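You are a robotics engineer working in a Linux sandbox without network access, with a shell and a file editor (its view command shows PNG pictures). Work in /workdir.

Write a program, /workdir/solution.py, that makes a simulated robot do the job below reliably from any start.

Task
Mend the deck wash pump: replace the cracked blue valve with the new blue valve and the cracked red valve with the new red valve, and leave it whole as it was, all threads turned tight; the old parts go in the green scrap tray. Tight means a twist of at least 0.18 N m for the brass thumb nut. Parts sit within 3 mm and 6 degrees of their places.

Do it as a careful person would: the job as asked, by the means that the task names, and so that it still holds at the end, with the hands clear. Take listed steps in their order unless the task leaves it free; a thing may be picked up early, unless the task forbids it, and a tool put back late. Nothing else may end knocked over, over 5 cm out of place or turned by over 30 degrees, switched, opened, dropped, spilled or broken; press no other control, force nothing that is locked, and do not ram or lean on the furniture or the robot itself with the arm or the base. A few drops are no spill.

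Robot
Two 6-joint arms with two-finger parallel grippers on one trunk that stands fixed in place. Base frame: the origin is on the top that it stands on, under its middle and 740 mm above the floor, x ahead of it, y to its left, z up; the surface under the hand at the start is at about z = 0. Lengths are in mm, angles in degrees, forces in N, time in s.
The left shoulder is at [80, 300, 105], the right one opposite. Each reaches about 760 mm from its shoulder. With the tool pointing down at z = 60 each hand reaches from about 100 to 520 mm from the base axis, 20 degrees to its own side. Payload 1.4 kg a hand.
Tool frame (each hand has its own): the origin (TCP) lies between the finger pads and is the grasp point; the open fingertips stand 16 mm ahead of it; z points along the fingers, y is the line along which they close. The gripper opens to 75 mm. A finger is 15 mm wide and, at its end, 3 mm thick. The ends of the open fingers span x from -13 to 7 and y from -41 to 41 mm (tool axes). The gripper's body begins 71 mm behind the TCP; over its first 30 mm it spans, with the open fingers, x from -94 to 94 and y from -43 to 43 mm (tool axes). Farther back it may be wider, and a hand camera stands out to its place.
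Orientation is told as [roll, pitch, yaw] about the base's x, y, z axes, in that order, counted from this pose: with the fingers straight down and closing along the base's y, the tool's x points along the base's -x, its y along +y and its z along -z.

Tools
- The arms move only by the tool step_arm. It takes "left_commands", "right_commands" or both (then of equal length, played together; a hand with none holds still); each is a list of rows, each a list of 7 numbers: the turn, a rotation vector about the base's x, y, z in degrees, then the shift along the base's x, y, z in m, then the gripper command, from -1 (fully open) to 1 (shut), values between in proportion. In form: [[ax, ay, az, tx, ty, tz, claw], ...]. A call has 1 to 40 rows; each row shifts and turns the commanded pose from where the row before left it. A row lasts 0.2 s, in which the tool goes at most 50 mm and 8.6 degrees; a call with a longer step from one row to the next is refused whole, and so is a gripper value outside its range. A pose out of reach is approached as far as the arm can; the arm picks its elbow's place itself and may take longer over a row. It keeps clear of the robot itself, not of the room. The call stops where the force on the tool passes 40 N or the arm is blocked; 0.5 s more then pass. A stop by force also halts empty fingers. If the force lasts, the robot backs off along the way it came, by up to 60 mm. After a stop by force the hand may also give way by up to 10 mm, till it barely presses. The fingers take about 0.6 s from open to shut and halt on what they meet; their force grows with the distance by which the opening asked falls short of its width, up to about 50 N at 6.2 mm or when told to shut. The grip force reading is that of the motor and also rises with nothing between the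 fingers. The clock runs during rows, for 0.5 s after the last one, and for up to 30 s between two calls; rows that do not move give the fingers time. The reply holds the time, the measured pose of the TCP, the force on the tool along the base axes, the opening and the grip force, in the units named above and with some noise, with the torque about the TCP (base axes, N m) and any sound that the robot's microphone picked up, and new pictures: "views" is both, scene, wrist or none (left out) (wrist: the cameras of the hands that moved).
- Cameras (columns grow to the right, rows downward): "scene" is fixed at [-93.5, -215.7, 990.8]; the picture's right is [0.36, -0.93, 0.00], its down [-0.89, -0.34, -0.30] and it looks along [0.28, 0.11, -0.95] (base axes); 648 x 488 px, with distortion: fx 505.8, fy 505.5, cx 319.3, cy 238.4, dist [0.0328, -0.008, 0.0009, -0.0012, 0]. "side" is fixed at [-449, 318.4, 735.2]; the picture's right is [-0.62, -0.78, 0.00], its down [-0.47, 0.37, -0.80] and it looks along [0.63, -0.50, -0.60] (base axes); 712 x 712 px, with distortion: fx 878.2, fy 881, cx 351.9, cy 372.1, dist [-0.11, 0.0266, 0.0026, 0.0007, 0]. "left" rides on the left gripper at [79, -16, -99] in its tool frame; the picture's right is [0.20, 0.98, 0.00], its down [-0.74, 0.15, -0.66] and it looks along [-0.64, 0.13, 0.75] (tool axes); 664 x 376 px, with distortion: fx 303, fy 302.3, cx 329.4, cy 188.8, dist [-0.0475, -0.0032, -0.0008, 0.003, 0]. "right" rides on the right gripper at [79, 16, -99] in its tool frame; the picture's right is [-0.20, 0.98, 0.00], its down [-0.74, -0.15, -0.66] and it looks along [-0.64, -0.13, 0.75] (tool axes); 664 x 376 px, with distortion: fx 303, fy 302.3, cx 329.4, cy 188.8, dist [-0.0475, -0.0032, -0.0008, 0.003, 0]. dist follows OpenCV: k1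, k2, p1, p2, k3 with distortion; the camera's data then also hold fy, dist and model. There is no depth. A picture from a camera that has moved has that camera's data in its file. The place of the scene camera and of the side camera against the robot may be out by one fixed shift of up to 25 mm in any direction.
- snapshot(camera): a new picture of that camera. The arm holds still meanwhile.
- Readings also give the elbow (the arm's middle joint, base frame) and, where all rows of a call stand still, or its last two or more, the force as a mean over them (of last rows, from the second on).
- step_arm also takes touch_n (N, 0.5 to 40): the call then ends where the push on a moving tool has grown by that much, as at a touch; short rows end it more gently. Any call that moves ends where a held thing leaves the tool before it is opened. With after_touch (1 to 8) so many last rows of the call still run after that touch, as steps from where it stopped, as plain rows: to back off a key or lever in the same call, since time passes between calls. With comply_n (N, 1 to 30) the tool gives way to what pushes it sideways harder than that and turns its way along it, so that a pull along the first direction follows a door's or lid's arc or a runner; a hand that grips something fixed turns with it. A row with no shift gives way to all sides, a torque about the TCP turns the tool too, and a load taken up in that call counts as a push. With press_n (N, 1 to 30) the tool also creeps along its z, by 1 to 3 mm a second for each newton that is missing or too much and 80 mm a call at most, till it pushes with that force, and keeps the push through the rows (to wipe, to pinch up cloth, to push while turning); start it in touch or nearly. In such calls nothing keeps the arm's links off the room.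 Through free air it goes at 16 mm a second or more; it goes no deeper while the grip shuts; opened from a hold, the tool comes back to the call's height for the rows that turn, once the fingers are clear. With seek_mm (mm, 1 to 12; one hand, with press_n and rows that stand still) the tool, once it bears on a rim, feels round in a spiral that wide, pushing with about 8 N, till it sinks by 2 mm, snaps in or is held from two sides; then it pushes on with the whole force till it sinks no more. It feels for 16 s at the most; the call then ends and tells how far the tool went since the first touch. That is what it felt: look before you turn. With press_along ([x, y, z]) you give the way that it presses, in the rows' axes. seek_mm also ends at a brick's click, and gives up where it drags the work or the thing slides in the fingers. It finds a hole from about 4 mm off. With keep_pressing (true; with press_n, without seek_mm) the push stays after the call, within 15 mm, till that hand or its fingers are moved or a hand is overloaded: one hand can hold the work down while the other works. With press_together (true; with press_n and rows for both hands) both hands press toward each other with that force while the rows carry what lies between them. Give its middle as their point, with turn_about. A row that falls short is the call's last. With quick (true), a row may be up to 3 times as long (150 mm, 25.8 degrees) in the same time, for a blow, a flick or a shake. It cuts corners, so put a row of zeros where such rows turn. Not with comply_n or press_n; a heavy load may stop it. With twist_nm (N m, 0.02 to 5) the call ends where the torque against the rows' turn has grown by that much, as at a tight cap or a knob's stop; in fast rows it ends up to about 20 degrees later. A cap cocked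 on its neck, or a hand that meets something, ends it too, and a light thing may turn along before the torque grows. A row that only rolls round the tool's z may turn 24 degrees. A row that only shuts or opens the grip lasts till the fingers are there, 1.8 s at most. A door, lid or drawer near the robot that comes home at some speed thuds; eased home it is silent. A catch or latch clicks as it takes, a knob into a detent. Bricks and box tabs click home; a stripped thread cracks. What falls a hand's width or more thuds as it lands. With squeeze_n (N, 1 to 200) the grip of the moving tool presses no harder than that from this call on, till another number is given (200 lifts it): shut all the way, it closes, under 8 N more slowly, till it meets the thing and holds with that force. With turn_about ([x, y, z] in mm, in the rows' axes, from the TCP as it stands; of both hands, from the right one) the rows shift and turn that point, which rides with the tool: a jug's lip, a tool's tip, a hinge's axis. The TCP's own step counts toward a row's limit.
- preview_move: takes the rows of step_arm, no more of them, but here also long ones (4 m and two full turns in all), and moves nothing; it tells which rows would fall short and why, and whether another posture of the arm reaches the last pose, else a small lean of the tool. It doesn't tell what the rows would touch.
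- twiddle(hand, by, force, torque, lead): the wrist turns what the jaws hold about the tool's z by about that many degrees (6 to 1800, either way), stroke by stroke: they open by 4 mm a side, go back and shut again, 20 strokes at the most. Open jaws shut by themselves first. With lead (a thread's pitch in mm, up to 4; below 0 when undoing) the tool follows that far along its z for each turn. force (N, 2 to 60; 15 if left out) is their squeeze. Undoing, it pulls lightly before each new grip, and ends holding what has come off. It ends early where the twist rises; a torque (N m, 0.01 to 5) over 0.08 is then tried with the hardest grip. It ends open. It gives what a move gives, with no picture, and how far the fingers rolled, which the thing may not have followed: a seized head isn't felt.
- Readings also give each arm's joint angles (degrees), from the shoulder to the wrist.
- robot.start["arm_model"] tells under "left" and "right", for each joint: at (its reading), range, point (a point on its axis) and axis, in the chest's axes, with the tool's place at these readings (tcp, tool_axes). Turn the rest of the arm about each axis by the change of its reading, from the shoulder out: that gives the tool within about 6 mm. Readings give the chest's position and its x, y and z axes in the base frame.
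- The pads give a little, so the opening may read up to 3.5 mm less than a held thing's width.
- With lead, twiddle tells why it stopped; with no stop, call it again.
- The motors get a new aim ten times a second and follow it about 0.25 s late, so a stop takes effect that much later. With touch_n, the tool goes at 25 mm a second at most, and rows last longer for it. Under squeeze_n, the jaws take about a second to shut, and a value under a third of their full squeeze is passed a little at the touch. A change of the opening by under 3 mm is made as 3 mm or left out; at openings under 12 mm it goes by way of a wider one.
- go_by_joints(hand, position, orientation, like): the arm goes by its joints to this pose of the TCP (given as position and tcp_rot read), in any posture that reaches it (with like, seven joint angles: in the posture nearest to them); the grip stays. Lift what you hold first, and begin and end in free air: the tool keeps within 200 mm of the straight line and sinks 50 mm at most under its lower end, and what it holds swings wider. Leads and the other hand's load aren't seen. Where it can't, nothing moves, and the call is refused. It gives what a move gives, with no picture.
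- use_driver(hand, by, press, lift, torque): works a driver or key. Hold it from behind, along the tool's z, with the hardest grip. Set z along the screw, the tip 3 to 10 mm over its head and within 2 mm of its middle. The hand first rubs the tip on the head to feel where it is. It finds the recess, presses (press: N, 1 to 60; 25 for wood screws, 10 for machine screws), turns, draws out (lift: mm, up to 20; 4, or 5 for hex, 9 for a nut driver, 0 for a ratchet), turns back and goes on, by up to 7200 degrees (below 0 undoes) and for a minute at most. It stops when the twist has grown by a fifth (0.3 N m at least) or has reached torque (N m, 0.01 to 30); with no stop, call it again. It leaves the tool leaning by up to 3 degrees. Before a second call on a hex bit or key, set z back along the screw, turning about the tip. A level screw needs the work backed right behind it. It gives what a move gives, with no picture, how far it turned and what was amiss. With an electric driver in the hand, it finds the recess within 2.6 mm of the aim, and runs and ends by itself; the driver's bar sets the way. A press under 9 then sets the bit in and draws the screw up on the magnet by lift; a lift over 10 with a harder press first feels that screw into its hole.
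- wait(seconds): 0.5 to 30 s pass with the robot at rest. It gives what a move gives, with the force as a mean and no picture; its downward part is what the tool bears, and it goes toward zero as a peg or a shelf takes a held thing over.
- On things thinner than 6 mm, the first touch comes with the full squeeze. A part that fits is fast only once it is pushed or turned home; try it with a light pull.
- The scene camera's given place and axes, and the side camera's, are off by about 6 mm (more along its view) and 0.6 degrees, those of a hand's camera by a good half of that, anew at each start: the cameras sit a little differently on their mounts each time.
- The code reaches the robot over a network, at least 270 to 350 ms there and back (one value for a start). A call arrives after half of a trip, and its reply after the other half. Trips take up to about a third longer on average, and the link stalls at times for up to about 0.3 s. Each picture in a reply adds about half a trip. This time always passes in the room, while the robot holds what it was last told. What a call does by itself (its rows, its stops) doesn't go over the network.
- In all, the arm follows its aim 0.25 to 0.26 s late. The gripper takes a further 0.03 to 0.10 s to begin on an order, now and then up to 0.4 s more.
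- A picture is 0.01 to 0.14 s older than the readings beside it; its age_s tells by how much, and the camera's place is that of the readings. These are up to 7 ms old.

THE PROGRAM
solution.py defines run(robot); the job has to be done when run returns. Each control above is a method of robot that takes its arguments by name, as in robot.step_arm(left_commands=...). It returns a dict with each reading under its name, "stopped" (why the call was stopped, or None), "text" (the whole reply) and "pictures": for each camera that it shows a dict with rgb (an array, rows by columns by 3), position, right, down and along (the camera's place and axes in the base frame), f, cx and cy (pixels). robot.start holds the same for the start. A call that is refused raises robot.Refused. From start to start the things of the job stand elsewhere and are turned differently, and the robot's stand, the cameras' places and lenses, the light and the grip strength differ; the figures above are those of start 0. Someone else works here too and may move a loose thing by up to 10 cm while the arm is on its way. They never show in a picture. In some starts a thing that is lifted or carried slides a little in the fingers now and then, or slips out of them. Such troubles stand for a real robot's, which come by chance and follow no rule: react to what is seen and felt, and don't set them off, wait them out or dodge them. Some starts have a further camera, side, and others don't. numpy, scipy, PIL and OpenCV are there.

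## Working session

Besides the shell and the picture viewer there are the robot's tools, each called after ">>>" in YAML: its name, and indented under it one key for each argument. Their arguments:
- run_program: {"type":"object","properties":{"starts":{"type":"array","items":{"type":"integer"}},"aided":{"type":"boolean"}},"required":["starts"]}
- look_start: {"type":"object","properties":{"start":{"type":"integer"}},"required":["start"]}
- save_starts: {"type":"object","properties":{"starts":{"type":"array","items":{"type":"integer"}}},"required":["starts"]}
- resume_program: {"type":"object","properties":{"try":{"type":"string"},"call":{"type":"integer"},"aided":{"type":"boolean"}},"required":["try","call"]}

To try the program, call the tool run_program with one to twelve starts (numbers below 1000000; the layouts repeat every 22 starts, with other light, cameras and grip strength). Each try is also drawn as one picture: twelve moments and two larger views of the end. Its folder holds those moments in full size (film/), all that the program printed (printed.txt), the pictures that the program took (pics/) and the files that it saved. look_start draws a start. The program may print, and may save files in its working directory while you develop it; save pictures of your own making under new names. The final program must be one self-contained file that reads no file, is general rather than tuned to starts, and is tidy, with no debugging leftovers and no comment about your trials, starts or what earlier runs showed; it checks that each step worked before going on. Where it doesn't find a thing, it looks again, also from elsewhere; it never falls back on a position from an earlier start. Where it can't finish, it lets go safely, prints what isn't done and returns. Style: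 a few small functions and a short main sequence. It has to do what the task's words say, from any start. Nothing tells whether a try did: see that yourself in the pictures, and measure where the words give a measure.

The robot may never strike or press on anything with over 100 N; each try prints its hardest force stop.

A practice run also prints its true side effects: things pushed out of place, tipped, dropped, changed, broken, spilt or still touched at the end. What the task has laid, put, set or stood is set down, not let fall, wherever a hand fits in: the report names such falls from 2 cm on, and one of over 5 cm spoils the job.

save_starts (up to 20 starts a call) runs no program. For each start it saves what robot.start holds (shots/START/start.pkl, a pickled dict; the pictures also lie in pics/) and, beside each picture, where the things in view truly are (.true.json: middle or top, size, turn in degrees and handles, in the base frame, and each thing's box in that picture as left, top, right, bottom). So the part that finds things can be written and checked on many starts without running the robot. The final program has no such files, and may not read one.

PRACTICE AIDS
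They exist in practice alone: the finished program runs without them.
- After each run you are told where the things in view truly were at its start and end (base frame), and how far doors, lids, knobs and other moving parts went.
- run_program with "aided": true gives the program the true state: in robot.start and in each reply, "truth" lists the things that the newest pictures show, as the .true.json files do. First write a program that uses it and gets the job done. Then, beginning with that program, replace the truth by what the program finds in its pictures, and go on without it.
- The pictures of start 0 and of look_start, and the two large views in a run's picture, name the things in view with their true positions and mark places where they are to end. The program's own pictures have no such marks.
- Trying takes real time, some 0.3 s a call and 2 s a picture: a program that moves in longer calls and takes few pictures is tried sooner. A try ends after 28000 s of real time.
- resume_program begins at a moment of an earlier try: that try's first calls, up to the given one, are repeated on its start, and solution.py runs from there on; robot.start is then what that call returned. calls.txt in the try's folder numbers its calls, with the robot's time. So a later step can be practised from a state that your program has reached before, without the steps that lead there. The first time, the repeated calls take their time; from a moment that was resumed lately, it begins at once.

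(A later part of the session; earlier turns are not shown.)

```bash
cd /workdir; cat dev/h_job.py dev/dbg.py
```

```text
# ---------------------------------------------------------------- picking up and putting down

YAWS, LEANS = np.arange(0, 360, 15), np.array([0, 12, 24, 36, -12, -24, -34])


def grasps(thing):
    """Tool poses round the resting thing, in its own frame, and how unwelcome each is."""
    pose, grip = thing.pose, thing.grip
    place = apply(pose, grip.middle * UP)
    ground = apply(pose, thing.shape.skin)[:, 2].min() if thing.toppled else pose[2, 3]
    tips = max(ground + grip.tips, place[2] - 10.5)
    yaws = np.array([0, 180, -10, 10, 170, 190]) if 25 < tilt(pose) < 155 else YAWS
    poses = np.array([inv(pose) @ pointing_down((*place[:2], tips + 8 + abs(lean) / 12), yaw_of(pose) + yaw)
                      @ turn(y=-lean) @ shift(z=8 - FINGER_END) for lean in LEANS for yaw in yaws])
    if thing.toppled:
        costs = np.abs(wrap(yaws, 180)) / 3 * (len(yaws) < 10) + np.abs(LEANS[:, None]) / 20
        return poses, costs.ravel() + 20 * poses[:, 2, 2] - 10 * norm(poses[:, :2, 2], axis=1) * (tilt(pose) > 155)
    askew = np.abs(wrap(yaws, 60)) / 10 * (thing.shape is VALVE)
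    return poses, (np.abs(LEANS[:, None]) / 2 * (thing.shape is NUT) + (LEANS[:, None] / 13) ** 2 + askew).ravel()


def headroom(thing, pose):
    """How high the thing has to be lifted from this pose to be clear of what stands round it."""
    return 30 if pose[2, 3] < 50 else 15 if thing.shape is NUT else 45


def triangulate(rays, level):
    """The point nearest to these rays (eye, point, doubt) that also lies about at the level."""
    information, weighted = np.outer(UP, UP) / 1.5 ** 2, UP * level / 1.5 ** 2
    for eye, point, doubt in rays:
        along = (point - eye) / norm(point - eye)
        across = (np.eye(3) - np.outer(along, along)) / doubt ** 2
        information, weighted = information + across, weighted + across @ point
    return np.linalg.solve(information, weighted)


def pick(arm, thing, target=None):
    """Take the thing up, with a grasp that also serves at the target."""
    thing.grip, planned, middle = thing.grips[int(thing.toppled)], thing.pose, thing.middle
    poses, costs = grasps(thing)
    if target is not None and not thing.toppled:
        later = arm.rate(target @ poses, headroom(thing, target), thing.grip.opening, thing)[0].reshape(len(LEANS), -1)
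        if thing.shape is not HEAD or target[2, 3] < 50:
            later[:] = later.min(1, keepdims=True)
        costs = costs + np.minimum(later.ravel(), 30)
    arm.opening, rays = thing.grip.opening, []
    index, lift = arm.approach(planned @ poses, costs, headroom(thing, planned), thing.grip.opening, thing)
    for height in (min(lift, 75), 20, 0):
        goal = shift(*thing.middle - middle) @ planned @ poses[index]
        if height:
            arm.settle(shift(z=height) @ goal, 1.5)
        elif arm.lower(goal):
            arm.rise(30)
            raise Trouble(f"the fingers met something at the {thing.name}")
        view = snapshot(arm)
        look_at(arm, thing, view)
        if norm(thing.middle - middle) > 20 or norm((thing.pose - planned)[:3, 2]) > 0.5:
            raise Trouble(f"the {thing.name} is not where it was")
        rays.append((view.camera[:3, 3], thing.middle, 0.4 + height / 120))
        thing.put(shift(*triangulate(rays, middle[2]) - thing.middle) @ thing.pose, thing.carrier)
    goal = shift(*thing.middle - middle) @ planned @ poses[index]
    log("grasp miss", to_twist(inv(goal) @ arm.pose), "lean", LEANS[index * len(LEANS) // len(poses)], "lift", lift, "level", (thing.middle - middle)[2])
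    if norm((goal - arm.pose)[:3, 3]) > 1.5:
        arm.rebase()
        arm.move(goal, step=2, touch_n=8)
    close_on(arm, thing)
    arm.rise(lift)


def close_on(arm, thing):
    """Shut the fingers on the thing, which comes to lie square and midway between them."""
    if abs(arm.grip(0, squeeze_n=thing.grip.squeeze) - thing.grip.width) > 3:
        arm.grip(thing.grip.opening)
        raise Trouble(f"the fingers missed the {thing.name}")
    thing.put(thing.pose, arm)
    if thing.shape is not HEAD:
        hexagonal = thing.shape is VALVE and not thing.toppled
        thing.local = thing.local @ turn(z=wrap(heading(thing.local[1]) - 90, 60 if hexagonal else 360))
    thing.local[1, 3] -= apply(thing.local, thing.grip.middle * UP)[1]


def bring(arm, targets, costs):
    """Carry the load to above the best of these poses; that pose and the height above it."""
    thing = arm.load
    sight_load(arm, snapshot(arm))
    index, lift = arm.approach(np.array(targets) @ inv(thing.local), costs, headroom(thing, targets[0]), thing.grip.opening, thing)
    return targets[index], lift


def let_go(arm, rest, carrier, lift):
    """Open the fingers on a load that rests about at this pose, and see that it stays there."""
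    thing = arm.load
    thing.put(rest, carrier)
    arm.grip(thing.grip.opening)
    arm.rise(min(lift, 24))
    try:
        look_at(arm, thing, snapshot(arm))
    finally:
        arm.rise(lift - 24)


def set_down(arm, places, carrier=None, tilts=None):
    """Put the load down at the best of these places, at the least of these tilts that the hand can manage."""
    thing = arm.load
    tilts = tilts or [min((0, *thing.tilts), key=lambda angle: abs(angle - tilt(thing.pose)))]
    targets = [shift(*place) @ turn(z=yaw) @ laid for laid in map(thing.laid, {sign * angle for angle in tilts for sign in (-1, 1)})
               if tilt(laid @ inv(thing.local)) > 130 for place in places for yaw in YAWS]
    target, lift = bring(arm, targets, np.array([tilt(target) / 3 for target in targets]))
    arm.settle(shift(z=30) @ target @ inv(thing.local), 2)
    view = snapshot(arm)
    sight_load(arm, view)
    if carrier:
        before = carrier.middle
        look_at(arm, carrier, view)
        if norm(carrier.middle - before) > 12:
            raise Trouble(f"the {carrier.name} is not where it was")
        target = shift(*carrier.middle - before) @ target
    arm.lower(shift(z=-8) @ target @ inv(thing.local))
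    log("set down", thing.name, (thing.pose - target)[:3, 3], "tilt", tilt(target))
    if thing.pose[2, 3] > target[2, 3] + 9:
        arm.rise(lift)
        arm.bench.bare[norm(TABLE - target[:3, 3], axis=1) < 30] = False
        raise Trouble(f"the {thing.name} met something on its way down")
    let_go(arm, shift(*(thing.pose - target)[:2, 3]) @ target, carrier, lift)


def fetch(arm, thing, target):
    """Get the thing into the hand the right way up; if it has toppled, it is first stood up by turning it over."""
    for _ in range(6):
        locate(arm, thing)
        if arm.load is thing and not thing.toppled:
            return
        if arm.load is thing:
            set_down(arm, [free_spot(arm, thing)], tilts=range(0, 181, 10))
        else:
            pick(arm, thing, target)
    raise Trouble(f"the {thing.name} will not stand up")


def line_up(arm, local, height):
    """Hold the load at this height over a pose on the pump, as seen in one picture of both; the tool's pose down there."""
    thing = arm.load
    for attempt in range(4):
        view = snapshot(arm)
        seen = see_pump(arm, view)
        sight_load(arm, view)
        miss = to_twist(inv(seen @ local @ shift(z=height)) @ thing.pose)
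        log("line up", thing.name, miss)
        if attempt == 3 or norm(miss[3:5]) + abs(miss[2]) * (thing.shape is HEAD) < 0.8 and abs(miss[5]) < 2.5:
            return seen @ local @ inv(thing.local)
        arm.settle(arm.eased(seen @ local @ shift(z=height) @ inv(thing.local)), 0.6)


def fit_in(arm):
    """Put the load into its place on the pump."""
    thing, pump = arm.load, arm.bench.pump
    yaws = YAWS if thing.shape is VALVE else np.array([0])
    target, lift = bring(arm, [pump.pose @ thing.home @ turn(z=yaw) for yaw in yaws], 3.0 * (yaws % 60 > 0))
    local = inv(pump.pose) @ target
    arm.settle(target @ shift(z=thing.entry + 12) @ inv(thing.local), 2)
    for attempt in range(3):
        level = line_up(arm, local, thing.entry + 4)[2, 3]
        arm.lower(shift(z=level - arm.pose[2, 3] - 4) @ arm.pose)
        log("fit in", thing.name, to_twist(inv(pump.pose @ local) @ thing.pose))
        if arm.pose[2, 3] > level + 4:
            arm.send(arm.still(3), press_n=8, seek_mm=4, press_along=[0, 0, -1])
            arm.goal = arm.told
            log("sought", thing.name, to_twist(inv(pump.pose @ local) @ thing.pose))
        if arm.pose[2, 3] < level + 4:
            let_go(arm, pump.pose @ local, pump, lift)
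            log("fitted", thing.name, to_twist(inv(thing.home) @ thing.local))
            if thing.at_home:
                return
            break
        arm.rise(level + thing.entry + 4 - arm.pose[2, 3])
    raise Trouble(f"the {thing.name} does not go into its place")


# ---------------------------------------------------------------- the nuts

SWEEP, PITCH, NUT_GRIP = 120, 1.0, NUT_KIND.grips[0]
LEAD = PITCH * 2 * SWEEP / 360


def over_stud(arm, nut, height, roll):
    """The tool round the nut's stud, set for a nut that stands so high over its home."""
    place = apply(arm.bench.pump.pose @ nut.home, (NUT_GRIP.tips + FINGER_END + height) * UP)
    return arm.eased(pointing_down(place, arm.bearing(place) + roll))


def stroke(arm, nut, heights, rolls, step=22):
    """Rows that roll the tool round the stud."""
    shares = np.linspace(0, 1, int(abs(rolls[1] - rolls[0]) / step) + 2)[1:]
    poses = [over_stud(arm, nut, np.interp(t, (0, 1), heights), np.interp(t, (0, 1), rolls)) for t in shares]
    return arm.rows(arm.solve(poses), turning=24)


def wind_back(arm, nut, height, roll):
    """Open the fingers and roll back for the next stroke."""
    rows = arm.rows(arm.solve([over_stud(arm, nut, height, -roll)])) + arm.still()
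    arm.opening = 36
    arm.send(rows + arm.still() + stroke(arm, nut, (height, height), (-roll, roll)) + arm.still())
    arm.goal[2, 3] = arm.told[2, 3]
    arm.rebase(0.3)
    arm.opening = 0


def comes_off(arm, nut, height, roll):
    """Whether the gripped nut follows a light pull."""
    for pull, limit in ((3.5, -3.5), (6.5, -5)):
        arm.move(over_stud(arm, nut, height + pull, roll), step=1.8)
        if arm.reading("ft_force")[2] < limit:
            return False
    return True


def reach_stud(arm, nut, height, roll):
    """Bring the open fingers down round a nut that is on its stud."""
    arm.opening, nut.grip = NUT_GRIP.opening, NUT_GRIP
    if not arm.travel(arm.solve([over_stud(arm, nut, height + 24, roll)])[0]):
        raise Trouble(f"the {arm.side} hand finds no way to the nut")
    for above in (24, 14):
        arm.settle(over_stud(arm, nut, height + above, roll), 1.5)
        see_pump(arm, snapshot(arm))
    arm.settle(over_stud(arm, nut, height, roll))


def unscrew(arm, nut):
    """Turn the nut off its stud and hold it above."""
    height = (nut.local - nut.home)[2, 3]
    reach_stud(arm, nut, height + 0.5, -SWEEP)
    arm.bench.pump.doubt(2)
    arm.opening = 0
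    for _ in range(16):
        arm.send(arm.still() + stroke(arm, nut, (height + 0.5, height + 0.5 + LEAD), (-SWEEP, SWEEP)) + arm.still(), squeeze_n=NUT_GRIP.squeeze)
        if abs(arm.reading("grip_width") - NUT_GRIP.width) > 4:
            raise Trouble(f"the fingers missed the {nut.lose()}")
        height = min(height + LEAD, 7)
        nut.local = nut.home @ shift(z=height)
        if height > 5 and comes_off(arm, nut, height + 0.5, SWEEP):
            nut.put(nut.pose @ shift(z=6), arm)
            arm.rise(16)
            return
        wind_back(arm, nut, height + 0.5, -SWEEP)
    raise Trouble("the nut does not come off")


def start_thread(arm, nut):
    """Set the held nut on its stud and turn it until a light pull no longer lifts it."""
    pump = arm.bench.pump
    if not arm.travel(arm.solve([over_stud(arm, nut, nut.entry + 18, SWEEP)])[0]):
        raise Trouble(f"the {arm.side} hand finds no way to the stud")
    arm.settle(over_stud(arm, nut, nut.entry + 10, SWEEP), 2)
    local = nut.home @ turn(z=yaw_of(inv(pump.pose) @ nut.pose))
    level = line_up(arm, local, nut.entry + 3)[2, 3]
    arm.lower(shift(z=level - arm.pose[2, 3] + nut.entry - 6) @ arm.pose, 4)
    height = (arm.pose - over_stud(arm, nut, 0, SWEEP))[2, 3]
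    log("on stud", to_twist(inv(pump.pose @ local) @ nut.pose), height)
    for count in range(3):
        arm.send(stroke(arm, nut, (height - 0.5, height - 0.5 - LEAD), (SWEEP, -SWEEP)) + arm.still())
        log("first stroke", (arm.pose - over_stud(arm, nut, height, -SWEEP))[2, 3])
        if not comes_off(arm, nut, height - LEAD, -SWEEP):
            nut.put(pump.pose @ nut.home @ shift(z=5), pump)
            return height - LEAD
        arm.send(stroke(arm, nut, (height + 5, height + 5), (-SWEEP, SWEEP)) + arm.still())
        arm.move(over_stud(arm, nut, height - 1, SWEEP), step=1.5)
    raise Trouble("the nut does not take the thread")


def run_down(arm, nut, height):
    """Turn the nut down its stud until it bears on the head."""
    for count in range(14):
        wind_back(arm, nut, height, SWEEP)
        low = max(height - LEAD, 0)
        if arm.send(arm.still() + stroke(arm, nut, (height, low), (SWEEP, -SWEEP)) + arm.still(), squeeze_n=NUT_GRIP.squeeze, twist_nm=0.12):
            nut.local = nut.home
            return
        height = low
    raise Trouble("the nut does not draw tight")


def tighten(arm, nut):
    """Turn the nut on in small steps until the wrist bears a good deal more than the twist that is asked for."""
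    for attempt in range(4):
        arm.grip(36)
        arm.rebase()
        roll = wrap(heading(-arm.pose[:, 0]) - arm.bearing(nut.pose[:, 3]))
        arm.send(stroke(arm, nut, (0.5, 0.5), (roll, 30)) + arm.still())
        arm.settle(over_stud(arm, nut, 0.5, 30))
        arm.grip(0, squeeze_n=45)
        arm.send(arm.still(3))
        for roll in range(24, -40, -6):
            arm.move(over_stud(arm, nut, 0.5, roll))
            if arm.reading("wrist_torque")[2] > 0.33:
                arm.grip(NUT_GRIP.opening)
                arm.rise(26)
                return
    raise Trouble("the nut does not draw tight")


# ---------------------------------------------------------------- the job

def park(arm, thing):
    """Take a nut or the head off the pump and stand it on a free place."""
    locate(arm, thing)
    spot = free_spot(arm, thing)
    if thing.shape is NUT and thing.carrier is arm.bench.pump:
        unscrew(arm, thing)
    fetch(arm, thing, shift(*spot))
    set_down(arm, [spot])


def scrap(arm, valve):
    tray = arm.bench.tray
    locate(arm, tray, valve)
    places = apply(tray.pose, [(x, 0, TRAY_FLOOR) for x in (-23, 23)])
    if valve.carrier not in (tray, arm):
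        pick(arm, valve, shift(*places[0]))
    if valve.carrier is arm:
        set_down(arm, places, tray)
    if valve.carrier is not tray:
        raise Trouble(f"the {valve.name} is not in the tray")


def mount(arm, thing):
    locate(arm, thing)
    if not thing.at_home:
        fetch(arm, thing, arm.bench.pump.pose @ thing.home)
        fit_in(arm)


def fasten(arm, nut):
    locate(arm, nut)
    if nut.carrier is arm.bench.pump:
        height = (nut.local - nut.home)[2, 3]
        reach_stud(arm, nut, height, -SWEEP)
    else:
        fetch(arm, nut, arm.bench.pump.pose @ nut.home)
        height = start_thread(arm, nut)
    arm.bench.pump.doubt(2)
    run_down(arm, nut, height)
    tighten(arm, nut)
    look_at(arm, nut, snapshot(arm))
    log("nut", to_twist(inv(nut.home) @ nut.local))
    if not nut.at_home:
        raise Trouble("the nut is not down on the head")


def persist(step, arm, *things):
    """Do a step; if it goes wrong, take it up again from where things then stand."""
    for other in arm.bench.arms:
        if other is not arm and arm.bench.pump.pose[:2, 3].any():
            other.tuck()
    for attempts_left in range(7, -1, -1):
        try:
            return step(arm, *things)
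        except Trouble as trouble:
            log("TROUBLE", trouble)
            if not attempts_left:
                raise
            arm.back_off()


def steps(b):
    left, right = b.left, b.right
    return [(lambda arm: get_bearings(b), right), (locate, right, b.tray, *b.new),
            (park, right, b.nuts[1]), (park, left, b.nuts[0]), (park, left, b.head),
            (scrap, right, b.old[0]), (mount, right, b.new[0]), (scrap, right, b.old[1]), (mount, right, b.new[1]),
            (mount, left, b.head), (fasten, left, b.nuts[0]), (fasten, right, b.nuts[1]), (Arm.tuck, right)]
import sys; sys.path.insert(0,'/workdir/dev')
import lib,pickle,os,time,traceback
np.set_printoptions(precision=2,suppress=True,linewidth=200)
LOG=open('out.txt','w',buffering=1); NCALL=[0]; NPIC=[0]; T0=time.time(); TRUTH=[None]
def log(*a): print(*a,file=LOG)
class Rec:
    def __init__(s,robot): s.r=robot; s.start=robot.start; s.Refused=robot.Refused; s.f=open('log.pkl','wb'); s.put('start',{},robot.start)
    def put(s,n,k,r): pickle.dump((n,k,r),s.f); s.f.flush()
    def __getattr__(s,n):
        def f(**k):
            r=getattr(s.r,n)(**k); s.put(n,k,r); NCALL[0]+=1
            if r.get('truth') and n=='snapshot': TRUTH[0]=r['truth']
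            h=k.get('hand') or ('left' if 'left_commands' in k else 'right'); o={a:b for a,b in k.items() if 'commands' not in a and a!='hand'}
            if n=='preview_move':
                if 'short' in r['text']: log(f"  #{NCALL[0]} preview {len(k[h+'_commands'])}",r['text'][22:150])
            elif n!='snapshot' and h+'_position' in r: log(f"  #{NCALL[0]} {n[:4]} {h[0]} {len(k.get(h+'_commands',[]))} {o or ''} t{r['time_s']} p{r[h+'_position']} F{r[h+'_ft_force']} Mz {r[h+'_wrist_torque'][2]} w{r[h+'_grip_width']}",lib.extra(r).replace('the force on the tool changed by as much as was asked; the commanded pose now lies on the row\'s line, as far along as the tool got','TOUCH')[:330])
            return r
        return f
def DEBUG(view,text,*items,thing=None,pose=None,marks=None):
    if thing is not None and TRUTH[0]:
        c=apply(pose,(0,0,thing.height/2)); t=[t for t in TRUTH[0] if thing.name in t['name'] and 'centre' in t]
        if t: t=min(t,key=lambda t:norm(t['centre']-c)); text+=f" true {t['centre']} y{t['yaw']:.0f} t{t['tilt']} err {(c-t['centre']).round(1)}"
    NPIC[0]+=1; log(f'[d{NPIC[0]:03d} #{NCALL[0]}]',text); os.makedirs('dbg',exist_ok=True); s=2
    im=cv2.resize((255*(view.rgb/255.)**.75).astype(np.uint8),None,fx=s,fy=s,interpolation=cv2.INTER_CUBIC)
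    dot=lambda u,v,c,r=10: cv2.circle(im,(int(round(((u+.5)*s-.5)*16)),int(round(((v+.5)*s-.5)*16))),r,c,-1,cv2.LINE_AA,4)
    for k,(sh,po) in enumerate(items[:1]):
        for u,v in view.contour(sh,po,items[1:])[1]: dot(u,v,(0,255,0))
    if marks:
        for (u,v),ok in zip(view.project(marks[0]),marks[1]): dot(u,v,(0,200,0) if ok else (255,0,0),30)
    cv2.imwrite(f'dbg/d{NPIC[0]:03d}.jpg',im[...,::-1],[cv2.IMWRITE_JPEG_QUALITY,85])
def keep(b,k):
    C={id(None):None,id(b.pump):'pump',id(b.tray):'tray',id(b.left):'left',id(b.right):'right'}
    pickle.dump(dict(step=k,reply={a:v for a,v in b.reply.items() if a!='pictures'},call=NCALL[0],time=b.reply['time_s'],cal=(b.calibration.values,b.calibration.covariance),model=b.reply['arm_model'],arms=[(a.opening,a.goal) for a in b.arms],bare=b.bare,
        things=[(C[id(t.carrier)],t.local,t.last,t.grip and tuple(t.grip)) for t in b.things]),open(f'state{k}.pkl','wb')); log('KEEP',k,'at call',NCALL[0],'t',b.reply['time_s'],'real',round(time.time()-T0),'cpu',round(time.process_time()))
def restore(path,robot):
    d=pickle.load(open(path,'rb')); robot.start={**d.get('reply',{}),**robot.start,'arm_model':d['model']}; b=Bench(robot); b.calibration.values,b.calibration.covariance=d['cal']; b.bare=d['bare']
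    for a,(o,g) in zip(b.arms,d['arms']): a.opening,a.goal=o,g
    b.reply={**d.get('reply',{}),**b.reply}
    for t,(c,l,la,g) in zip(b.things,d['things']): t.carrier,t.local,t.last,t.grip=c and getattr(b,c),l,la,g and Grip(*g)
    return b,d['step']
def dev_run(robot,state=None,last=99):
    robot=Rec(robot); b,first=restore(state,robot) if state else (Bench(robot),0)
    try:
        for k,s in list(enumerate(steps(b)))[first:last]:
            keep(b,k); log('STEP',k,s[0].__name__,s[-1].name if len(s)>2 else ''); persist(*s)
        keep(b,k+1); print('done')
    except Exception: log(traceback.format_exc()); print('FAILED step',k,traceback.format_exc()[-150:])
```

>>> run_program:
  starts: [1,3,9,0]
  aided: true

```text
start 1: the program ran to its end; ended at 915 s after 443 calls; force stops 0; side effects: none; picture: runs/018_start1/film.png
truly, at the start (base frame, mm): deck wash pump middle [164.0, -21.0, 65.0], turned -89.0 degrees; new blue valve middle [55.0, -108.0, 13.0], turned -88.0 degrees; new red valve middle [166.0, -163.0, 13.0], turned -82.0 degrees; black pump head middle [166.0, -21.0, 120.0], turned -89.0 degrees; brass thumb nut middle [165.0, 37.0, 130.0], turned -89.0 degrees; brass thumb nut middle [168.0, -79.0, 130.0], turned -89.0 degrees; green scrap tray top [203.0, -257.0, 4.0], turned 86.0 degrees; green scrap tray middle [203.0, -257.0, 13.0], turned -94.0 degrees; brown plug middle [342.0, -523.0, 7.0], turned 0.0 degrees; purple plug middle [256.0, -523.0, 7.0], turned 0.0 degrees; orange plug middle [299.0, -547.0, 7.0], turned 0.0 degrees; pump leaflet middle [497.0, -9.0, 133.0], turned -94.0 degrees; grey plug middle [213.0, -547.0, 7.0], turned 0.0 degrees
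truly, at the end (base frame, mm): deck wash pump middle [165.0, -19.0, 65.0], turned -91.0 degrees; new blue valve middle [168.0, 3.0, 102.0], turned -126.0 degrees; black pump head middle [167.0, -19.0, 120.0], turned -91.0 degrees; brass thumb nut middle [169.0, 39.0, 130.0], turned -135.0 degrees; brass thumb nut middle [167.0, -77.0, 130.0], turned -137.0 degrees; cracked blue valve middle [205.0, -235.0, 17.0], turned -105.0 degrees; cracked red valve middle [203.0, -278.0, 17.0], turned -90.0 degrees; green scrap tray top [203.0, -257.0, 4.0], turned 86.0 degrees; green scrap tray middle [203.0, -257.0, 13.0], turned -94.0 degrees; purple plug middle [256.0, -523.0, 7.0], turned 0.0 degrees; grey plug middle [213.0, -547.0, 7.0], turned 0.0 degrees; brown plug middle [342.0, -523.0, 7.0], turned 0.0 degrees; orange plug middle [299.0, -547.0, 7.0], turned 0.0 degrees; pump leaflet middle [497.0, -9.0, 133.0], turned -94.0 degrees
done

start 3: the program ran to its end; ended at 864 s after 482 calls; force stops 0; side effects: none; picture: runs/018_start3/film.png
truly, at the start (base frame, mm): deck wash pump middle [145.0, -24.0, 65.0], turned -103.0 degrees; new blue valve middle [30.0, -169.0, 13.0], turned -84.0 degrees; new red valve middle [125.0, -158.0, 13.0], turned -57.0 degrees; black pump head middle [148.0, -24.0, 120.0], turned -103.0 degrees; brass thumb nut middle [160.0, 32.0, 130.0], turned -103.0 degrees; brass thumb nut middle [135.0, -81.0, 130.0], turned -103.0 degrees; green scrap tray top [233.0, -264.0, 4.0], turned 107.0 degrees; green scrap tray middle [233.0, -264.0, 13.0], turned -73.0 degrees; pump leaflet middle [475.0, -155.0, 133.0], turned -86.0 degrees; brown plug middle [342.0, -523.0, 7.0], turned 0.0 degrees; purple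 plug middle [256.0, -523.0, 7.0], turned 0.0 degrees; orange plug middle [299.0, -547.0, 7.0], turned 0.0 degrees; grey plug middle [213.0, -547.0, 7.0], turned 0.0 degrees
truly, at the end (base frame, mm): deck wash pump middle [145.0, -24.0, 65.0], turned -103.0 degrees; new blue valve middle [152.0, -2.0, 103.0], turned 140.0 degrees; new red valve middle [143.0, -47.0, 103.0], turned 29.0 degrees; black pump head middle [292.0, 294.0, 20.0], turned 2.0 degrees; brass thumb nut middle [266.0, 175.0, 8.0], turned 152.0 degrees; brass thumb nut middle [246.0, -121.0, 8.0], turned 100.0 degrees; cracked blue valve middle [247.0, -235.0, 17.0], turned -58.0 degrees; cracked red valve middle [238.0, -285.0, 17.0], turned 106.0 degrees; green scrap tray top [232.0, -264.0, 4.0], turned 107.0 degrees; green scrap tray middle [232.0, -264.0, 13.0], turned -73.0 degrees; pump leaflet middle [475.0, -155.0, 133.0], turned -86.0 degrees
FAILED step 8  line 136, in fetch
  File "h_job", line 56, in pick
  File "g_bench", line 251, in look_at
<run_path>.Trouble: the new red valve is not where it was

start 9: the program ran to its end; ended at 1042 s after 526 calls; force stops 0; side effects: none; picture: runs/018_start9/film.png
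truly, at the start (base frame, mm): deck wash pump middle [162.0, -13.0, 65.0], turned -93.0 degrees; new blue valve middle [6.0, -154.0, 13.0], turned -103.0 degrees; new red valve middle [118.0, -123.0, 13.0], turned -70.0 degrees; black pump head middle [165.0, -13.0, 120.0], turned -93.0 degrees; brass thumb nut middle [167.0, 45.0, 130.0], turned -93.0 degrees; brass thumb nut middle [162.0, -71.0, 130.0], turned -93.0 degrees; green scrap tray top [217.0, -203.0, 4.0], turned 108.0 degrees; green scrap tray middle [217.0, -203.0, 13.0], turned -72.0 degrees; brown plug middle [292.0, -523.0, 7.0], turned 0.0 degrees; pump leaflet middle [455.0, 53.0, 133.0], turned -95.0 degrees; orange plug middle [249.0, -547.0, 7.0], turned 0.0 degrees; purple plug middle [206.0, -523.0, 7.0], turned 0.0 degrees; grey plug middle [163.0, -547.0, 7.0], turned 0.0 degrees
truly, at the end (base frame, mm): deck wash pump middle [162.0, -12.0, 65.0], turned -93.0 degrees; new blue valve middle [165.0, 10.0, 102.0], turned -36.0 degrees; black pump head middle [164.0, -12.0, 120.0], turned -93.0 degrees; brass thumb nut middle [167.0, 45.0, 130.0], turned -133.0 degrees; brass thumb nut middle [161.0, -70.0, 130.0], turned -117.0 degrees; cracked blue valve middle [226.0, -223.0, 17.0], turned -93.0 degrees; cracked red valve middle [208.0, -184.0, 17.0], turned -76.0 degrees; green scrap tray top [217.0, -203.0, 4.0], turned 108.0 degrees; green scrap tray middle [217.0, -203.0, 13.0], turned -72.0 degrees; purple plug middle [206.0, -523.0, 7.0], turned 0.0 degrees; brown plug middle [292.0, -523.0, 7.0], turned 0.0 degrees; orange plug middle [249.0, -547.0, 7.0], turned 0.0 degrees; grey plug middle [163.0, -547.0, 7.0], turned 0.0 degrees; pump leaflet middle [455.0, 53.0, 133.0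], turned -95.0 degrees
done

start 0: the program ran to its end; ended at 532 s after 246 calls; force stops 0; side effects: none; picture: runs/018_start0/film.png
truly, at the start (base frame, mm): deck wash pump middle [199.0, -50.0, 65.0], turned -107.0 degrees; new blue valve middle [1.0, -126.0, 13.0], turned -89.0 degrees; new red valve middle [63.0, -74.0, 13.0], turned -58.0 degrees; black pump head middle [201.0, -50.0, 120.0], turned -107.0 degrees; brass thumb nut middle [218.0, 5.0, 130.0], turned -107.0 degrees; brass thumb nut middle [184.0, -106.0, 130.0], turned -107.0 degrees; green scrap tray top [241.0, -246.0, 4.0], turned 109.0 degrees; green scrap tray middle [241.0, -246.0, 13.0], turned -71.0 degrees; pump leaflet middle [467.0, -85.0, 133.0], turned -75.0 degrees; brown plug middle [342.0, -523.0, 7.0], turned 0.0 degrees; purple plug middle [256.0, -523.0, 7.0], turned 0.0 degrees; orange plug middle [299.0, -547.0, 7.0], turned 0.0 degrees; grey plug middle [213.0, -547.0, 7.0], turned 0.0 degrees
truly, at the end (base frame, mm): deck wash pump middle [199.0, -50.0, 65.0], turned -107.0 degrees; new blue valve middle [208.0, -29.0, 103.0], turned -177.0 degrees; new red valve middle [-24.0, -72.0, 13.0], turned -62.0 degrees; black pump head middle [276.0, 289.0, 20.0], turned -12.0 degrees; brass thumb nut middle [240.0, 170.0, 8.0], turned 142.0 degrees; brass thumb nut middle [294.0, -123.0, 8.0], turned 111.0 degrees; cracked blue valve middle [248.0, -267.0, 17.0], turned -73.0 degrees; cracked red valve middle [234.0, -228.0, 17.0], turned -87.0 degrees; green scrap tray top [241.0, -246.0, 4.0], turned 109.0 degrees; green scrap tray middle [241.0, -246.0, 13.0], turned -71.0 degrees
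FAILED step 8 fetch
  File "h_job", line 47, in pick
  File "f_arm", line 217, in approach
<run_path>.Trouble: the right hand finds no way in for the new red valve
```

```bash
cd /workdir; for s in 1 3 9 0; do echo == $s; grep -E "TROUBLE|KEEP|grasp miss|set down|fit in|fitted|sought|on stud|first stroke|^nut|line up" runs/018_start$s/out.txt | cut -c1-170; done
```

```text
== 1
KEEP 0 at call 0 t 0.0 real 0 cpu 1
KEEP 1 at call 26 t 53.7 real 66 cpu 14
KEEP 2 at call 34 t 68.2 real 83 cpu 16
set down thumb nut [-0.14 -0.69 -1.44] tilt 0.0
KEEP 3 at call 75 t 178.4 real 236 cpu 18
set down thumb nut [ 0.26  1.25 -4.43] tilt 0.0
KEEP 4 at call 124 t 299.5 real 430 cpu 21
grasp miss [ 0.2   0.13 -0.02 -0.51  0.28  0.79] lean 12 lift 48 level 0.4776681607886104
set down pump head [ 1.32  0.74 -1.72] tilt 0.0
KEEP 5 at call 151 t 346.9 real 495 cpu 25
grasp miss [ 0.04 -0.26 -0.21  0.6  -0.64 -1.59] lean 12 lift 75 level 0.0912173762006745
set down cracked blue valve [ 0.88 -0.62  1.49] tilt 0.0
KEEP 6 at call 176 t 392.2 real 550 cpu 30
grasp miss [-0.25 -0.41 -0.06  0.03 -0.53  0.1 ] lean 24 lift 135 level -0.3070762897268988
TROUBLE the fingers missed the new blue valve
grasp miss [ 0.13  0.13  0.4   0.34 -1.87  1.25] lean 24 lift 135 level 1.6321629215732258
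line up new blue valve [ 0.04 -0.07  0.29  0.04 -0.31  7.84]
line up new blue valve [ 0.03  0.16  0.12 -0.24  1.29  0.8 ]
line up new blue valve [ 0.11 -0.03  0.18 -0.73  0.8  -0.22]
line up new blue valve [-0.04 -0.26 -0.12  0.32 -0.22  0.01]
fit in new blue valve [ 0.38 -0.51 -0.24  0.52  0.03  0.58]
fitted new blue valve [  0.     0.   151.24   0.81   0.44  -0.  ]
KEEP 7 at call 226 t 478.7 real 659 cpu 39
grasp miss [ 0.1   0.19 -0.17  0.06 -0.7   0.04] lean 12 lift 75 level 0.08011483404870035
set down cracked red valve [1.05 0.27 1.9 ] tilt 0.0
KEEP 8 at call 248 t 516.8 real 716 cpu 43
grasp miss [-0.   -0.24  0.34 -1.17 -0.83 -0.9 ] lean 12 lift 105 level 0.059839827274867474
line up new red valve [-0.15 -0.08  0.01  0.06  0.65  8.93]
line up new red valve [ 0.18  0.    0.21 -0.41 -0.27 -0.43]
fit in new red valve [-0.   -0.43  0.36  2.03  0.67 -1.28]
fitted new red valve [  0.    -0.   175.28   0.55   0.12   0.  ]
KEEP 9 at call 274 t 565.3 real 782 cpu 47
grasp miss [ 0.21 -0.22  0.14 -0.93 -1.49 -0.1 ] lean 12 lift 135 level -0.8723520945202097
TROUBLE the pump is not where it was
line up pump head [ 0.23 -0.26  0.08  1.28  1.1   7.65]
line up pump head [-0.39 -0.16  0.04  1.34  0.45  1.  ]
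line up pump head [ 0.25 -0.06 -0.02 -0.68 -0.01  0.14]
fit in pump head [ 0.53 -0.37  0.2  -0.02 -0.89 -0.13]
fitted pump head [-0.    0.    0.08 -0.28 -0.34  0.04]
KEEP 10 at call 322 t 639.7 real 901 cpu 57
grasp miss [ 0.01 -0.23 -0.29 -0.31  0.9  -0.07] lean 0 lift 135 level -0.20096430132138376
line up thumb nut [ 0.51  0.36 -0.14 -0.25 -0.63  7.5 ]
line up thumb nut [-0.23 -0.04  0.22  0.6  -1.86 -0.11]
line up thumb nut [-0.15  0.05  0.05 -0.64  0.24 -0.3 ]
on stud [-0.32 -0.22  0.17 -0.63 -0.11  7.23] 6.592414597724115
first stroke 0.2952421029889365
nut [-0.    0.   -0.5   0.45  1.43 -0.  ]
KEEP 11 at call 382 t 775.1 real 1150 cpu 61
grasp miss [-0.09  0.2  -0.31 -0.58 -1.48  0.74] lean 0 lift 135 level -0.040996731999968894
line up thumb nut [ 0.08 -0.61  0.08  2.01  2.76  7.84]
line up thumb nut [-0.   -0.24  0.22 -0.04  0.25 -0.25]
on stud [ 0.29  0.04 -0.03 -0.99  0.71  7.1 ] 7.305730005320811
first stroke -1.0886862718192845
nut [ 0.   -0.    0.23  0.34 -0.05  0.  ]
KEEP 12 at call 441 t 910.6 real 1404 cpu 64
KEEP 13 at call 443 t 915.1 real 1408 cpu 64
== 3
KEEP 0 at call 0 t 0.0 real 0 cpu 1
KEEP 1 at call 26 t 53.6 real 65 cpu 14
KEEP 2 at call 37 t 69.5 real 84 cpu 17
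set down thumb nut [ 0.17  0.08 -1.47] tilt 0.0
KEEP 3 at call 77 t 178.6 real 236 cpu 19
set down thumb nut [-0.41 -0.1  -2.48] tilt 0.0
KEEP 4 at call 122 t 293.1 real 422 cpu 22
grasp miss [0.02 0.1  0.35 1.23 0.12 0.  ] lean 12 lift 48 level 0.49690299185496656
set down pump head [ 0.9   0.79 -1.49] tilt 0.0
KEEP 5 at call 151 t 347.5 real 495 cpu 27
grasp miss [-0.06  0.21 -0.05  0.03  0.74 -1.08] lean 12 lift 75 level -0.14209058573611344
TROUBLE the cracked blue valve has left the fingers
KEEP 6 at call 174 t 386.7 real 543 cpu 33
grasp miss [-0.01 -0.19 -0.34 -0.58  0.15 -0.58] lean 12 lift 135 level 0.6473257404880304
line up new blue valve [-0.28 -0.56 -0.09  1.09  0.08 10.5 ]
line up new blue valve [ 0.12  0.2   0.19 -1.23 -0.23 -2.23]
line up new blue valve [-0.16  0.08 -0.04 -0.71  0.18  3.2 ]
line up new blue valve [-0.31 -0.06 -0.32  0.39 -0.85  0.04]
fit in new blue valve [ 0.64  0.52 -0.26 -0.7   1.98  0.59]
TROUBLE the new blue valve is not where it was
grasp miss [-0.21  0.01  0.15  0.06  0.37  0.06] lean 12 lift 75 level -0.8425973825678454
line up new blue valve [-0.11 -0.4  -0.02  0.54 -1.63  9.69]
line up new blue valve [ 0.2  -0.15 -0.17 -0.05  0.19 -2.  ]
fit in new blue valve [ 0.11  0.27 -0.27 -0.35  0.27 -0.35]
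TROUBLE the new blue valve is not where it was
grasp miss [-0.03 -0.12  0.2   0.08  0.93 -0.8 ] lean 24 lift 135 level -0.15188979526462276
line up new blue valve [-0.01 -0.47  0.18  1.04 -0.9   6.4 ]
line up new blue valve [-0.1   0.14  0.   -0.87  0.34  2.49]
line up new blue valve [-0.11  0.1   0.08  0.12  0.15  0.79]
fit in new blue valve [-0.05  0.49 -0.07 -0.34 -0.14  2.45]
fitted new blue valve [ 0.   -0.   10.5  -3.08  0.53  0.  ]
TROUBLE the new blue valve does not go into its place
grasp miss [-0.04  0.05 -0.36 -0.69 -0.23 -0.92] lean 24 lift 135 level -0.5953226249298638
line up new blue valve [ 0.04 -0.19 -0.29  0.74 -0.86  7.32]
line up new blue valve [-0.12  0.   -0.13  0.73  1.56  0.96]
line up new blue valve [-0.11 -0.08  0.16 -0.72  0.09  0.19]
fit in new blue valve [-0.09  0.19  0.16 -1.58  0.08  1.03]
fitted new blue valve [ 0.   -0.   -1.27 -2.76  0.34  0.  ]
KEEP 7 at call 310 t 598.2 real 839 cpu 60
grasp miss [ 0.04  0.04  0.08 -0.72 -1.08 -0.39] lean 12 lift 105 level 0.13323175345256288
set down cracked red valve [ 0.4  -0.12  1.15] tilt 0.0
KEEP 8 at call 332 t 641.6 real 898 cpu 64
grasp miss [-0.09  0.02 -0.08 -0.04 -0.32 -0.08] lean 12 lift 135 level 0.039340313964704166
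line up new red valve [-0.27  0.67 -0.24 -0.88 -0.38 10.1 ]
line up new red valve [ 0.24  0.17  0.45 -0.09 -0.19 -3.62]
line up new red valve [-0.07 -0.34 -0.09  0.91 -0.63  2.07]
line up new red valve [ 0.08  0.16  0.03 -0.81  0.05 -0.21]
fit in new red valve [ 0.02 -0.63 -0.01  1.25  0.1   1.64]
TROUBLE the new red valve is not where it was
TROUBLE the new red valve is not where it was
TROUBLE the new red valve is not where it was
TROUBLE the new red valve is not where it was
TROUBLE the new red valve is not where it was
grasp miss [-0.16 -0.07  0.26  0.3   0.49 -0.84] lean 12 lift 75 level -0.8874799436385103
line up new red valve [-0.03 -0.27 -0.23  0.31 -0.13  8.54]
line up new red valve [ 0.08  0.23 -0.16  0.8   0.56 -3.32]
line up new red valve [ 0.11  0.03 -0.13  0.14  0.9   0.7 ]
line up new red valve [ 0.09 -0.04  0.14  0.54 -0.08  0.02]
fit in new red valve [ 0.05 -0.1   0.25  0.19 -0.77 -0.1 ]
TROUBLE the new red valve is not where it was
grasp miss [ 0.03 -0.28  0.2  -0.88 -0.74 -0.53] lean 12 lift 75 level -1.5775582408481341
line up new red valve [-0.49  0.02  0.4   0.39 -2.32 11.15]
line up new red valve [-0.25  0.08  0.04  0.11  0.13 -2.41]
fit in new red valve [-0.21  0.18 -0.   -0.24  0.73 -1.4 ]
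TROUBLE the new red valve is not where it was
TROUBLE the new red valve is not where it was
== 9
KEEP 0 at call 0 t 0.0 real 0 cpu 1
KEEP 1 at call 26 t 54.7 real 65 cpu 14
KEEP 2 at call 34 t 69.9 real 82 cpu 16
set down thumb nut [ 0.52  0.86 -1.13] tilt 0.0
KEEP 3 at call 77 t 182.5 real 242 cpu 19
set down thumb nut [ 0.18 -0.44 -1.21] tilt 0.0
KEEP 4 at call 123 t 300.0 real 429 cpu 22
grasp miss [-0.03  0.11 -0.01  0.81 -1.17 -0.21] lean 12 lift 75 level -0.3408890166794123
set down pump head [ 0.85 -0.14 -2.93] tilt 0.0
KEEP 5 at call 146 t 345.1 real 491 cpu 25
grasp miss [-0.2   0.31 -0.22 -0.32 -0.7  -0.79] lean 12 lift 75 level -0.020979570828515648
set down cracked blue valve [1.67 0.59 1.17] tilt 0.0
KEEP 6 at call 171 t 390.2 real 545 cpu 30
grasp miss [-0.18  0.04 -0.09 -0.33  1.85  0.53] lean 12 lift 105 level -0.09486089955519184
line up new blue valve [ 0.   -0.12  0.01  0.99 -0.02 10.45]
line up new blue valve [ 0.08 -0.22  0.44  1.43  0.91  0.83]
line up new blue valve [0.07 0.07 0.36 0.09 0.74 0.47]
fit in new blue valve [0.1  0.13 0.25 0.96 0.55 1.64]
fitted new blue valve [  -0.      0.   -179.43    0.59   -0.7    -0.  ]
KEEP 7 at call 201 t 438.5 real 610 cpu 34
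grasp miss [-0.02  0.06 -0.17 -0.99 -1.09 -0.07] lean 12 lift 75 level -0.05048117180761835
set down cracked red valve [-0.64 -1.03  0.2 ] tilt 0.0
KEEP 8 at call 222 t 477.7 real 660 cpu 39
TROUBLE the fingers met something at the new red valve
grasp miss [-0.08 -0.06 -0.1  -0.41 -1.27 -1.94] lean 12 lift 105 level 0.301280274208235
line up new red valve [-0.09 -0.07  0.26 -2.06 -0.1  10.3 ]
line up new red valve [-0.2   0.12  0.16  2.67 -0.44 -1.32]
line up new red valve [ 0.06  0.13  0.08 -0.42  1.05 -2.73]
line up new red valve [-0.1  -0.11 -0.01  0.67 -0.11  2.62]
fit in new red valve [-0.05 -0.31 -0.08  0.89  0.65  2.23]
fitted new red valve [   0.      0.   -178.25    0.67   -0.14   -0.  ]
KEEP 9 at call 271 t 556.9 real 769 cpu 46
grasp miss [ 0.03 -0.36 -0.05  1.    0.24 -0.67] lean 12 lift 135 level -1.294752731141891
line up pump head [ 1.8   0.23 -0.06 -1.49  0.39  7.52]
TROUBLE the pump is not where it was
TROUBLE the pump is not where it was
TROUBLE the pump is not where it was
TROUBLE the pump is not where it was
line up pump head [ 0.11  0.4  -0.08 -0.46  1.78  7.62]
line up pump head [-0.12 -0.06 -0.04  0.13  1.02  0.13]
TROUBLE the pump is not where it was
line up pump head [ 0.45  0.55 -0.08 -0.89  1.13  7.41]
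line up pump head [ 0.06 -0.21 -0.06  0.2   0.62 -1.49]
fit in pump head [ 0.22 -0.35 -0.09 -0.1  -0.47 -0.21]
fitted pump head [-0.    0.   -0.15 -0.27 -0.04  0.08]
KEEP 10 at call 371 t 707.2 real 1028 cpu 74
TROUBLE the thumb nut is not where it was
grasp miss [-0.1   0.09  0.12  0.72  0.03 -0.17] lean 0 lift 135 level -0.6587137361956028
line up thumb nut [ 0.05  0.5  -0.07  0.39 -2.47  9.01]
line up thumb nut [-0.13 -0.19  0.18  0.89 -1.64 -4.65]
line up thumb nut [ 0.2  -0.05 -0.03  0.76  0.75  0.18]
line up thumb nut [ 0.11 -0.14  0.03  0.89  0.18 -0.1 ]
on stud [-0.09 -0.37  0.12  1.17 -0.67  5.01] 7.328049294248103
first stroke -0.3827106951128769
nut [ 0.   -0.    0.27 -0.39  0.36  0.  ]
KEEP 11 at call 450 t 881.9 real 1333 cpu 85
grasp miss [ 0.09 -0.31 -0.12 -1.46  0.38  0.82] lean 0 lift 135 level -0.036405996693492426
line up thumb nut [ 0.06 -0.17 -0.07 -1.62  2.12  9.63]
line up thumb nut [-0.02 -0.08  0.15  0.85 -0.45 -0.38]
line up thumb nut [-0.13 -0.03  0.18  0.87 -0.27 -0.06]
line up thumb nut [-0.17 -0.07  0.11  0.68 -0.15 -0.15]
on stud [-0.11  0.   -0.09  0.25  0.62  6.77] 4.4360526511057685
first stroke -0.8865052961523645
nut [-0.    0.   -0.03  0.1   0.99  0.  ]
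KEEP 12 at call 524 t 1037.2 real 1629 cpu 90
KEEP 13 at call 526 t 1041.9 real 1632 cpu 90
== 0
KEEP 0 at call 0 t 0.0 real 0 cpu 1
KEEP 1 at call 26 t 54.6 real 67 cpu 14
KEEP 2 at call 34 t 66.9 real 82 cpu 16
set down thumb nut [-0.56 -0.01 -2.6 ] tilt 0.0
KEEP 3 at call 73 t 178.7 real 237 cpu 19
set down thumb nut [ 1.01  0.07 -1.63] tilt 0.0
KEEP 4 at call 119 t 298.9 real 424 cpu 22
grasp miss [ 0.1   0.19  0.15  0.55  0.2  -0.79] lean 24 lift 75 level -0.11089256523675317
set down pump head [ 0.58 -1.38 -1.16] tilt 0.0
KEEP 5 at call 154 t 359.5 real 505 cpu 26
grasp miss [-0.05  0.2   0.03  1.31 -0.55 -0.48] lean 12 lift 75 level 0.3197323490644237
set down cracked blue valve [-0.46  0.16  0.21] tilt 0.0
KEEP 6 at call 176 t 400.9 real 558 cpu 31
grasp miss [ 0.07 -0.07  0.09  0.1  -0.02  0.76] lean 12 lift 135 level 1.5371033580111355
line up new blue valve [ 0.18 -0.26 -0.22 -0.53  1.27  6.31]
line up new blue valve [-0.32  0.28 -0.28 -0.61 -0.09 -0.06]
fit in new blue valve [-0.67  0.59 -0.39 -1.85  0.51 -2.73]
fitted new blue valve [ -0.     0.   -11.5    0.63   0.24   0.  ]
KEEP 7 at call 201 t 445.4 real 618 cpu 35
grasp miss [-0.07  0.36 -0.32  0.08 -0.78 -0.85] lean 12 lift 75 level -0.170555256781185
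set down cracked red valve [-0.13 -0.36 -0.93] tilt 0.0
KEEP 8 at call 223 t 485.0 real 668 cpu 38
TROUBLE the new red valve is not where it was
TROUBLE the right hand finds no way in for the new red valve
TROUBLE the right hand finds no way in for the new red valve
TROUBLE the right hand finds no way in for the new red valve
TROUBLE the right hand finds no way in for the new red valve
TROUBLE the right hand finds no way in for the new red valve
TROUBLE the right hand finds no way in for the new red valve
TROUBLE the right hand finds no way in for the new red valve
```

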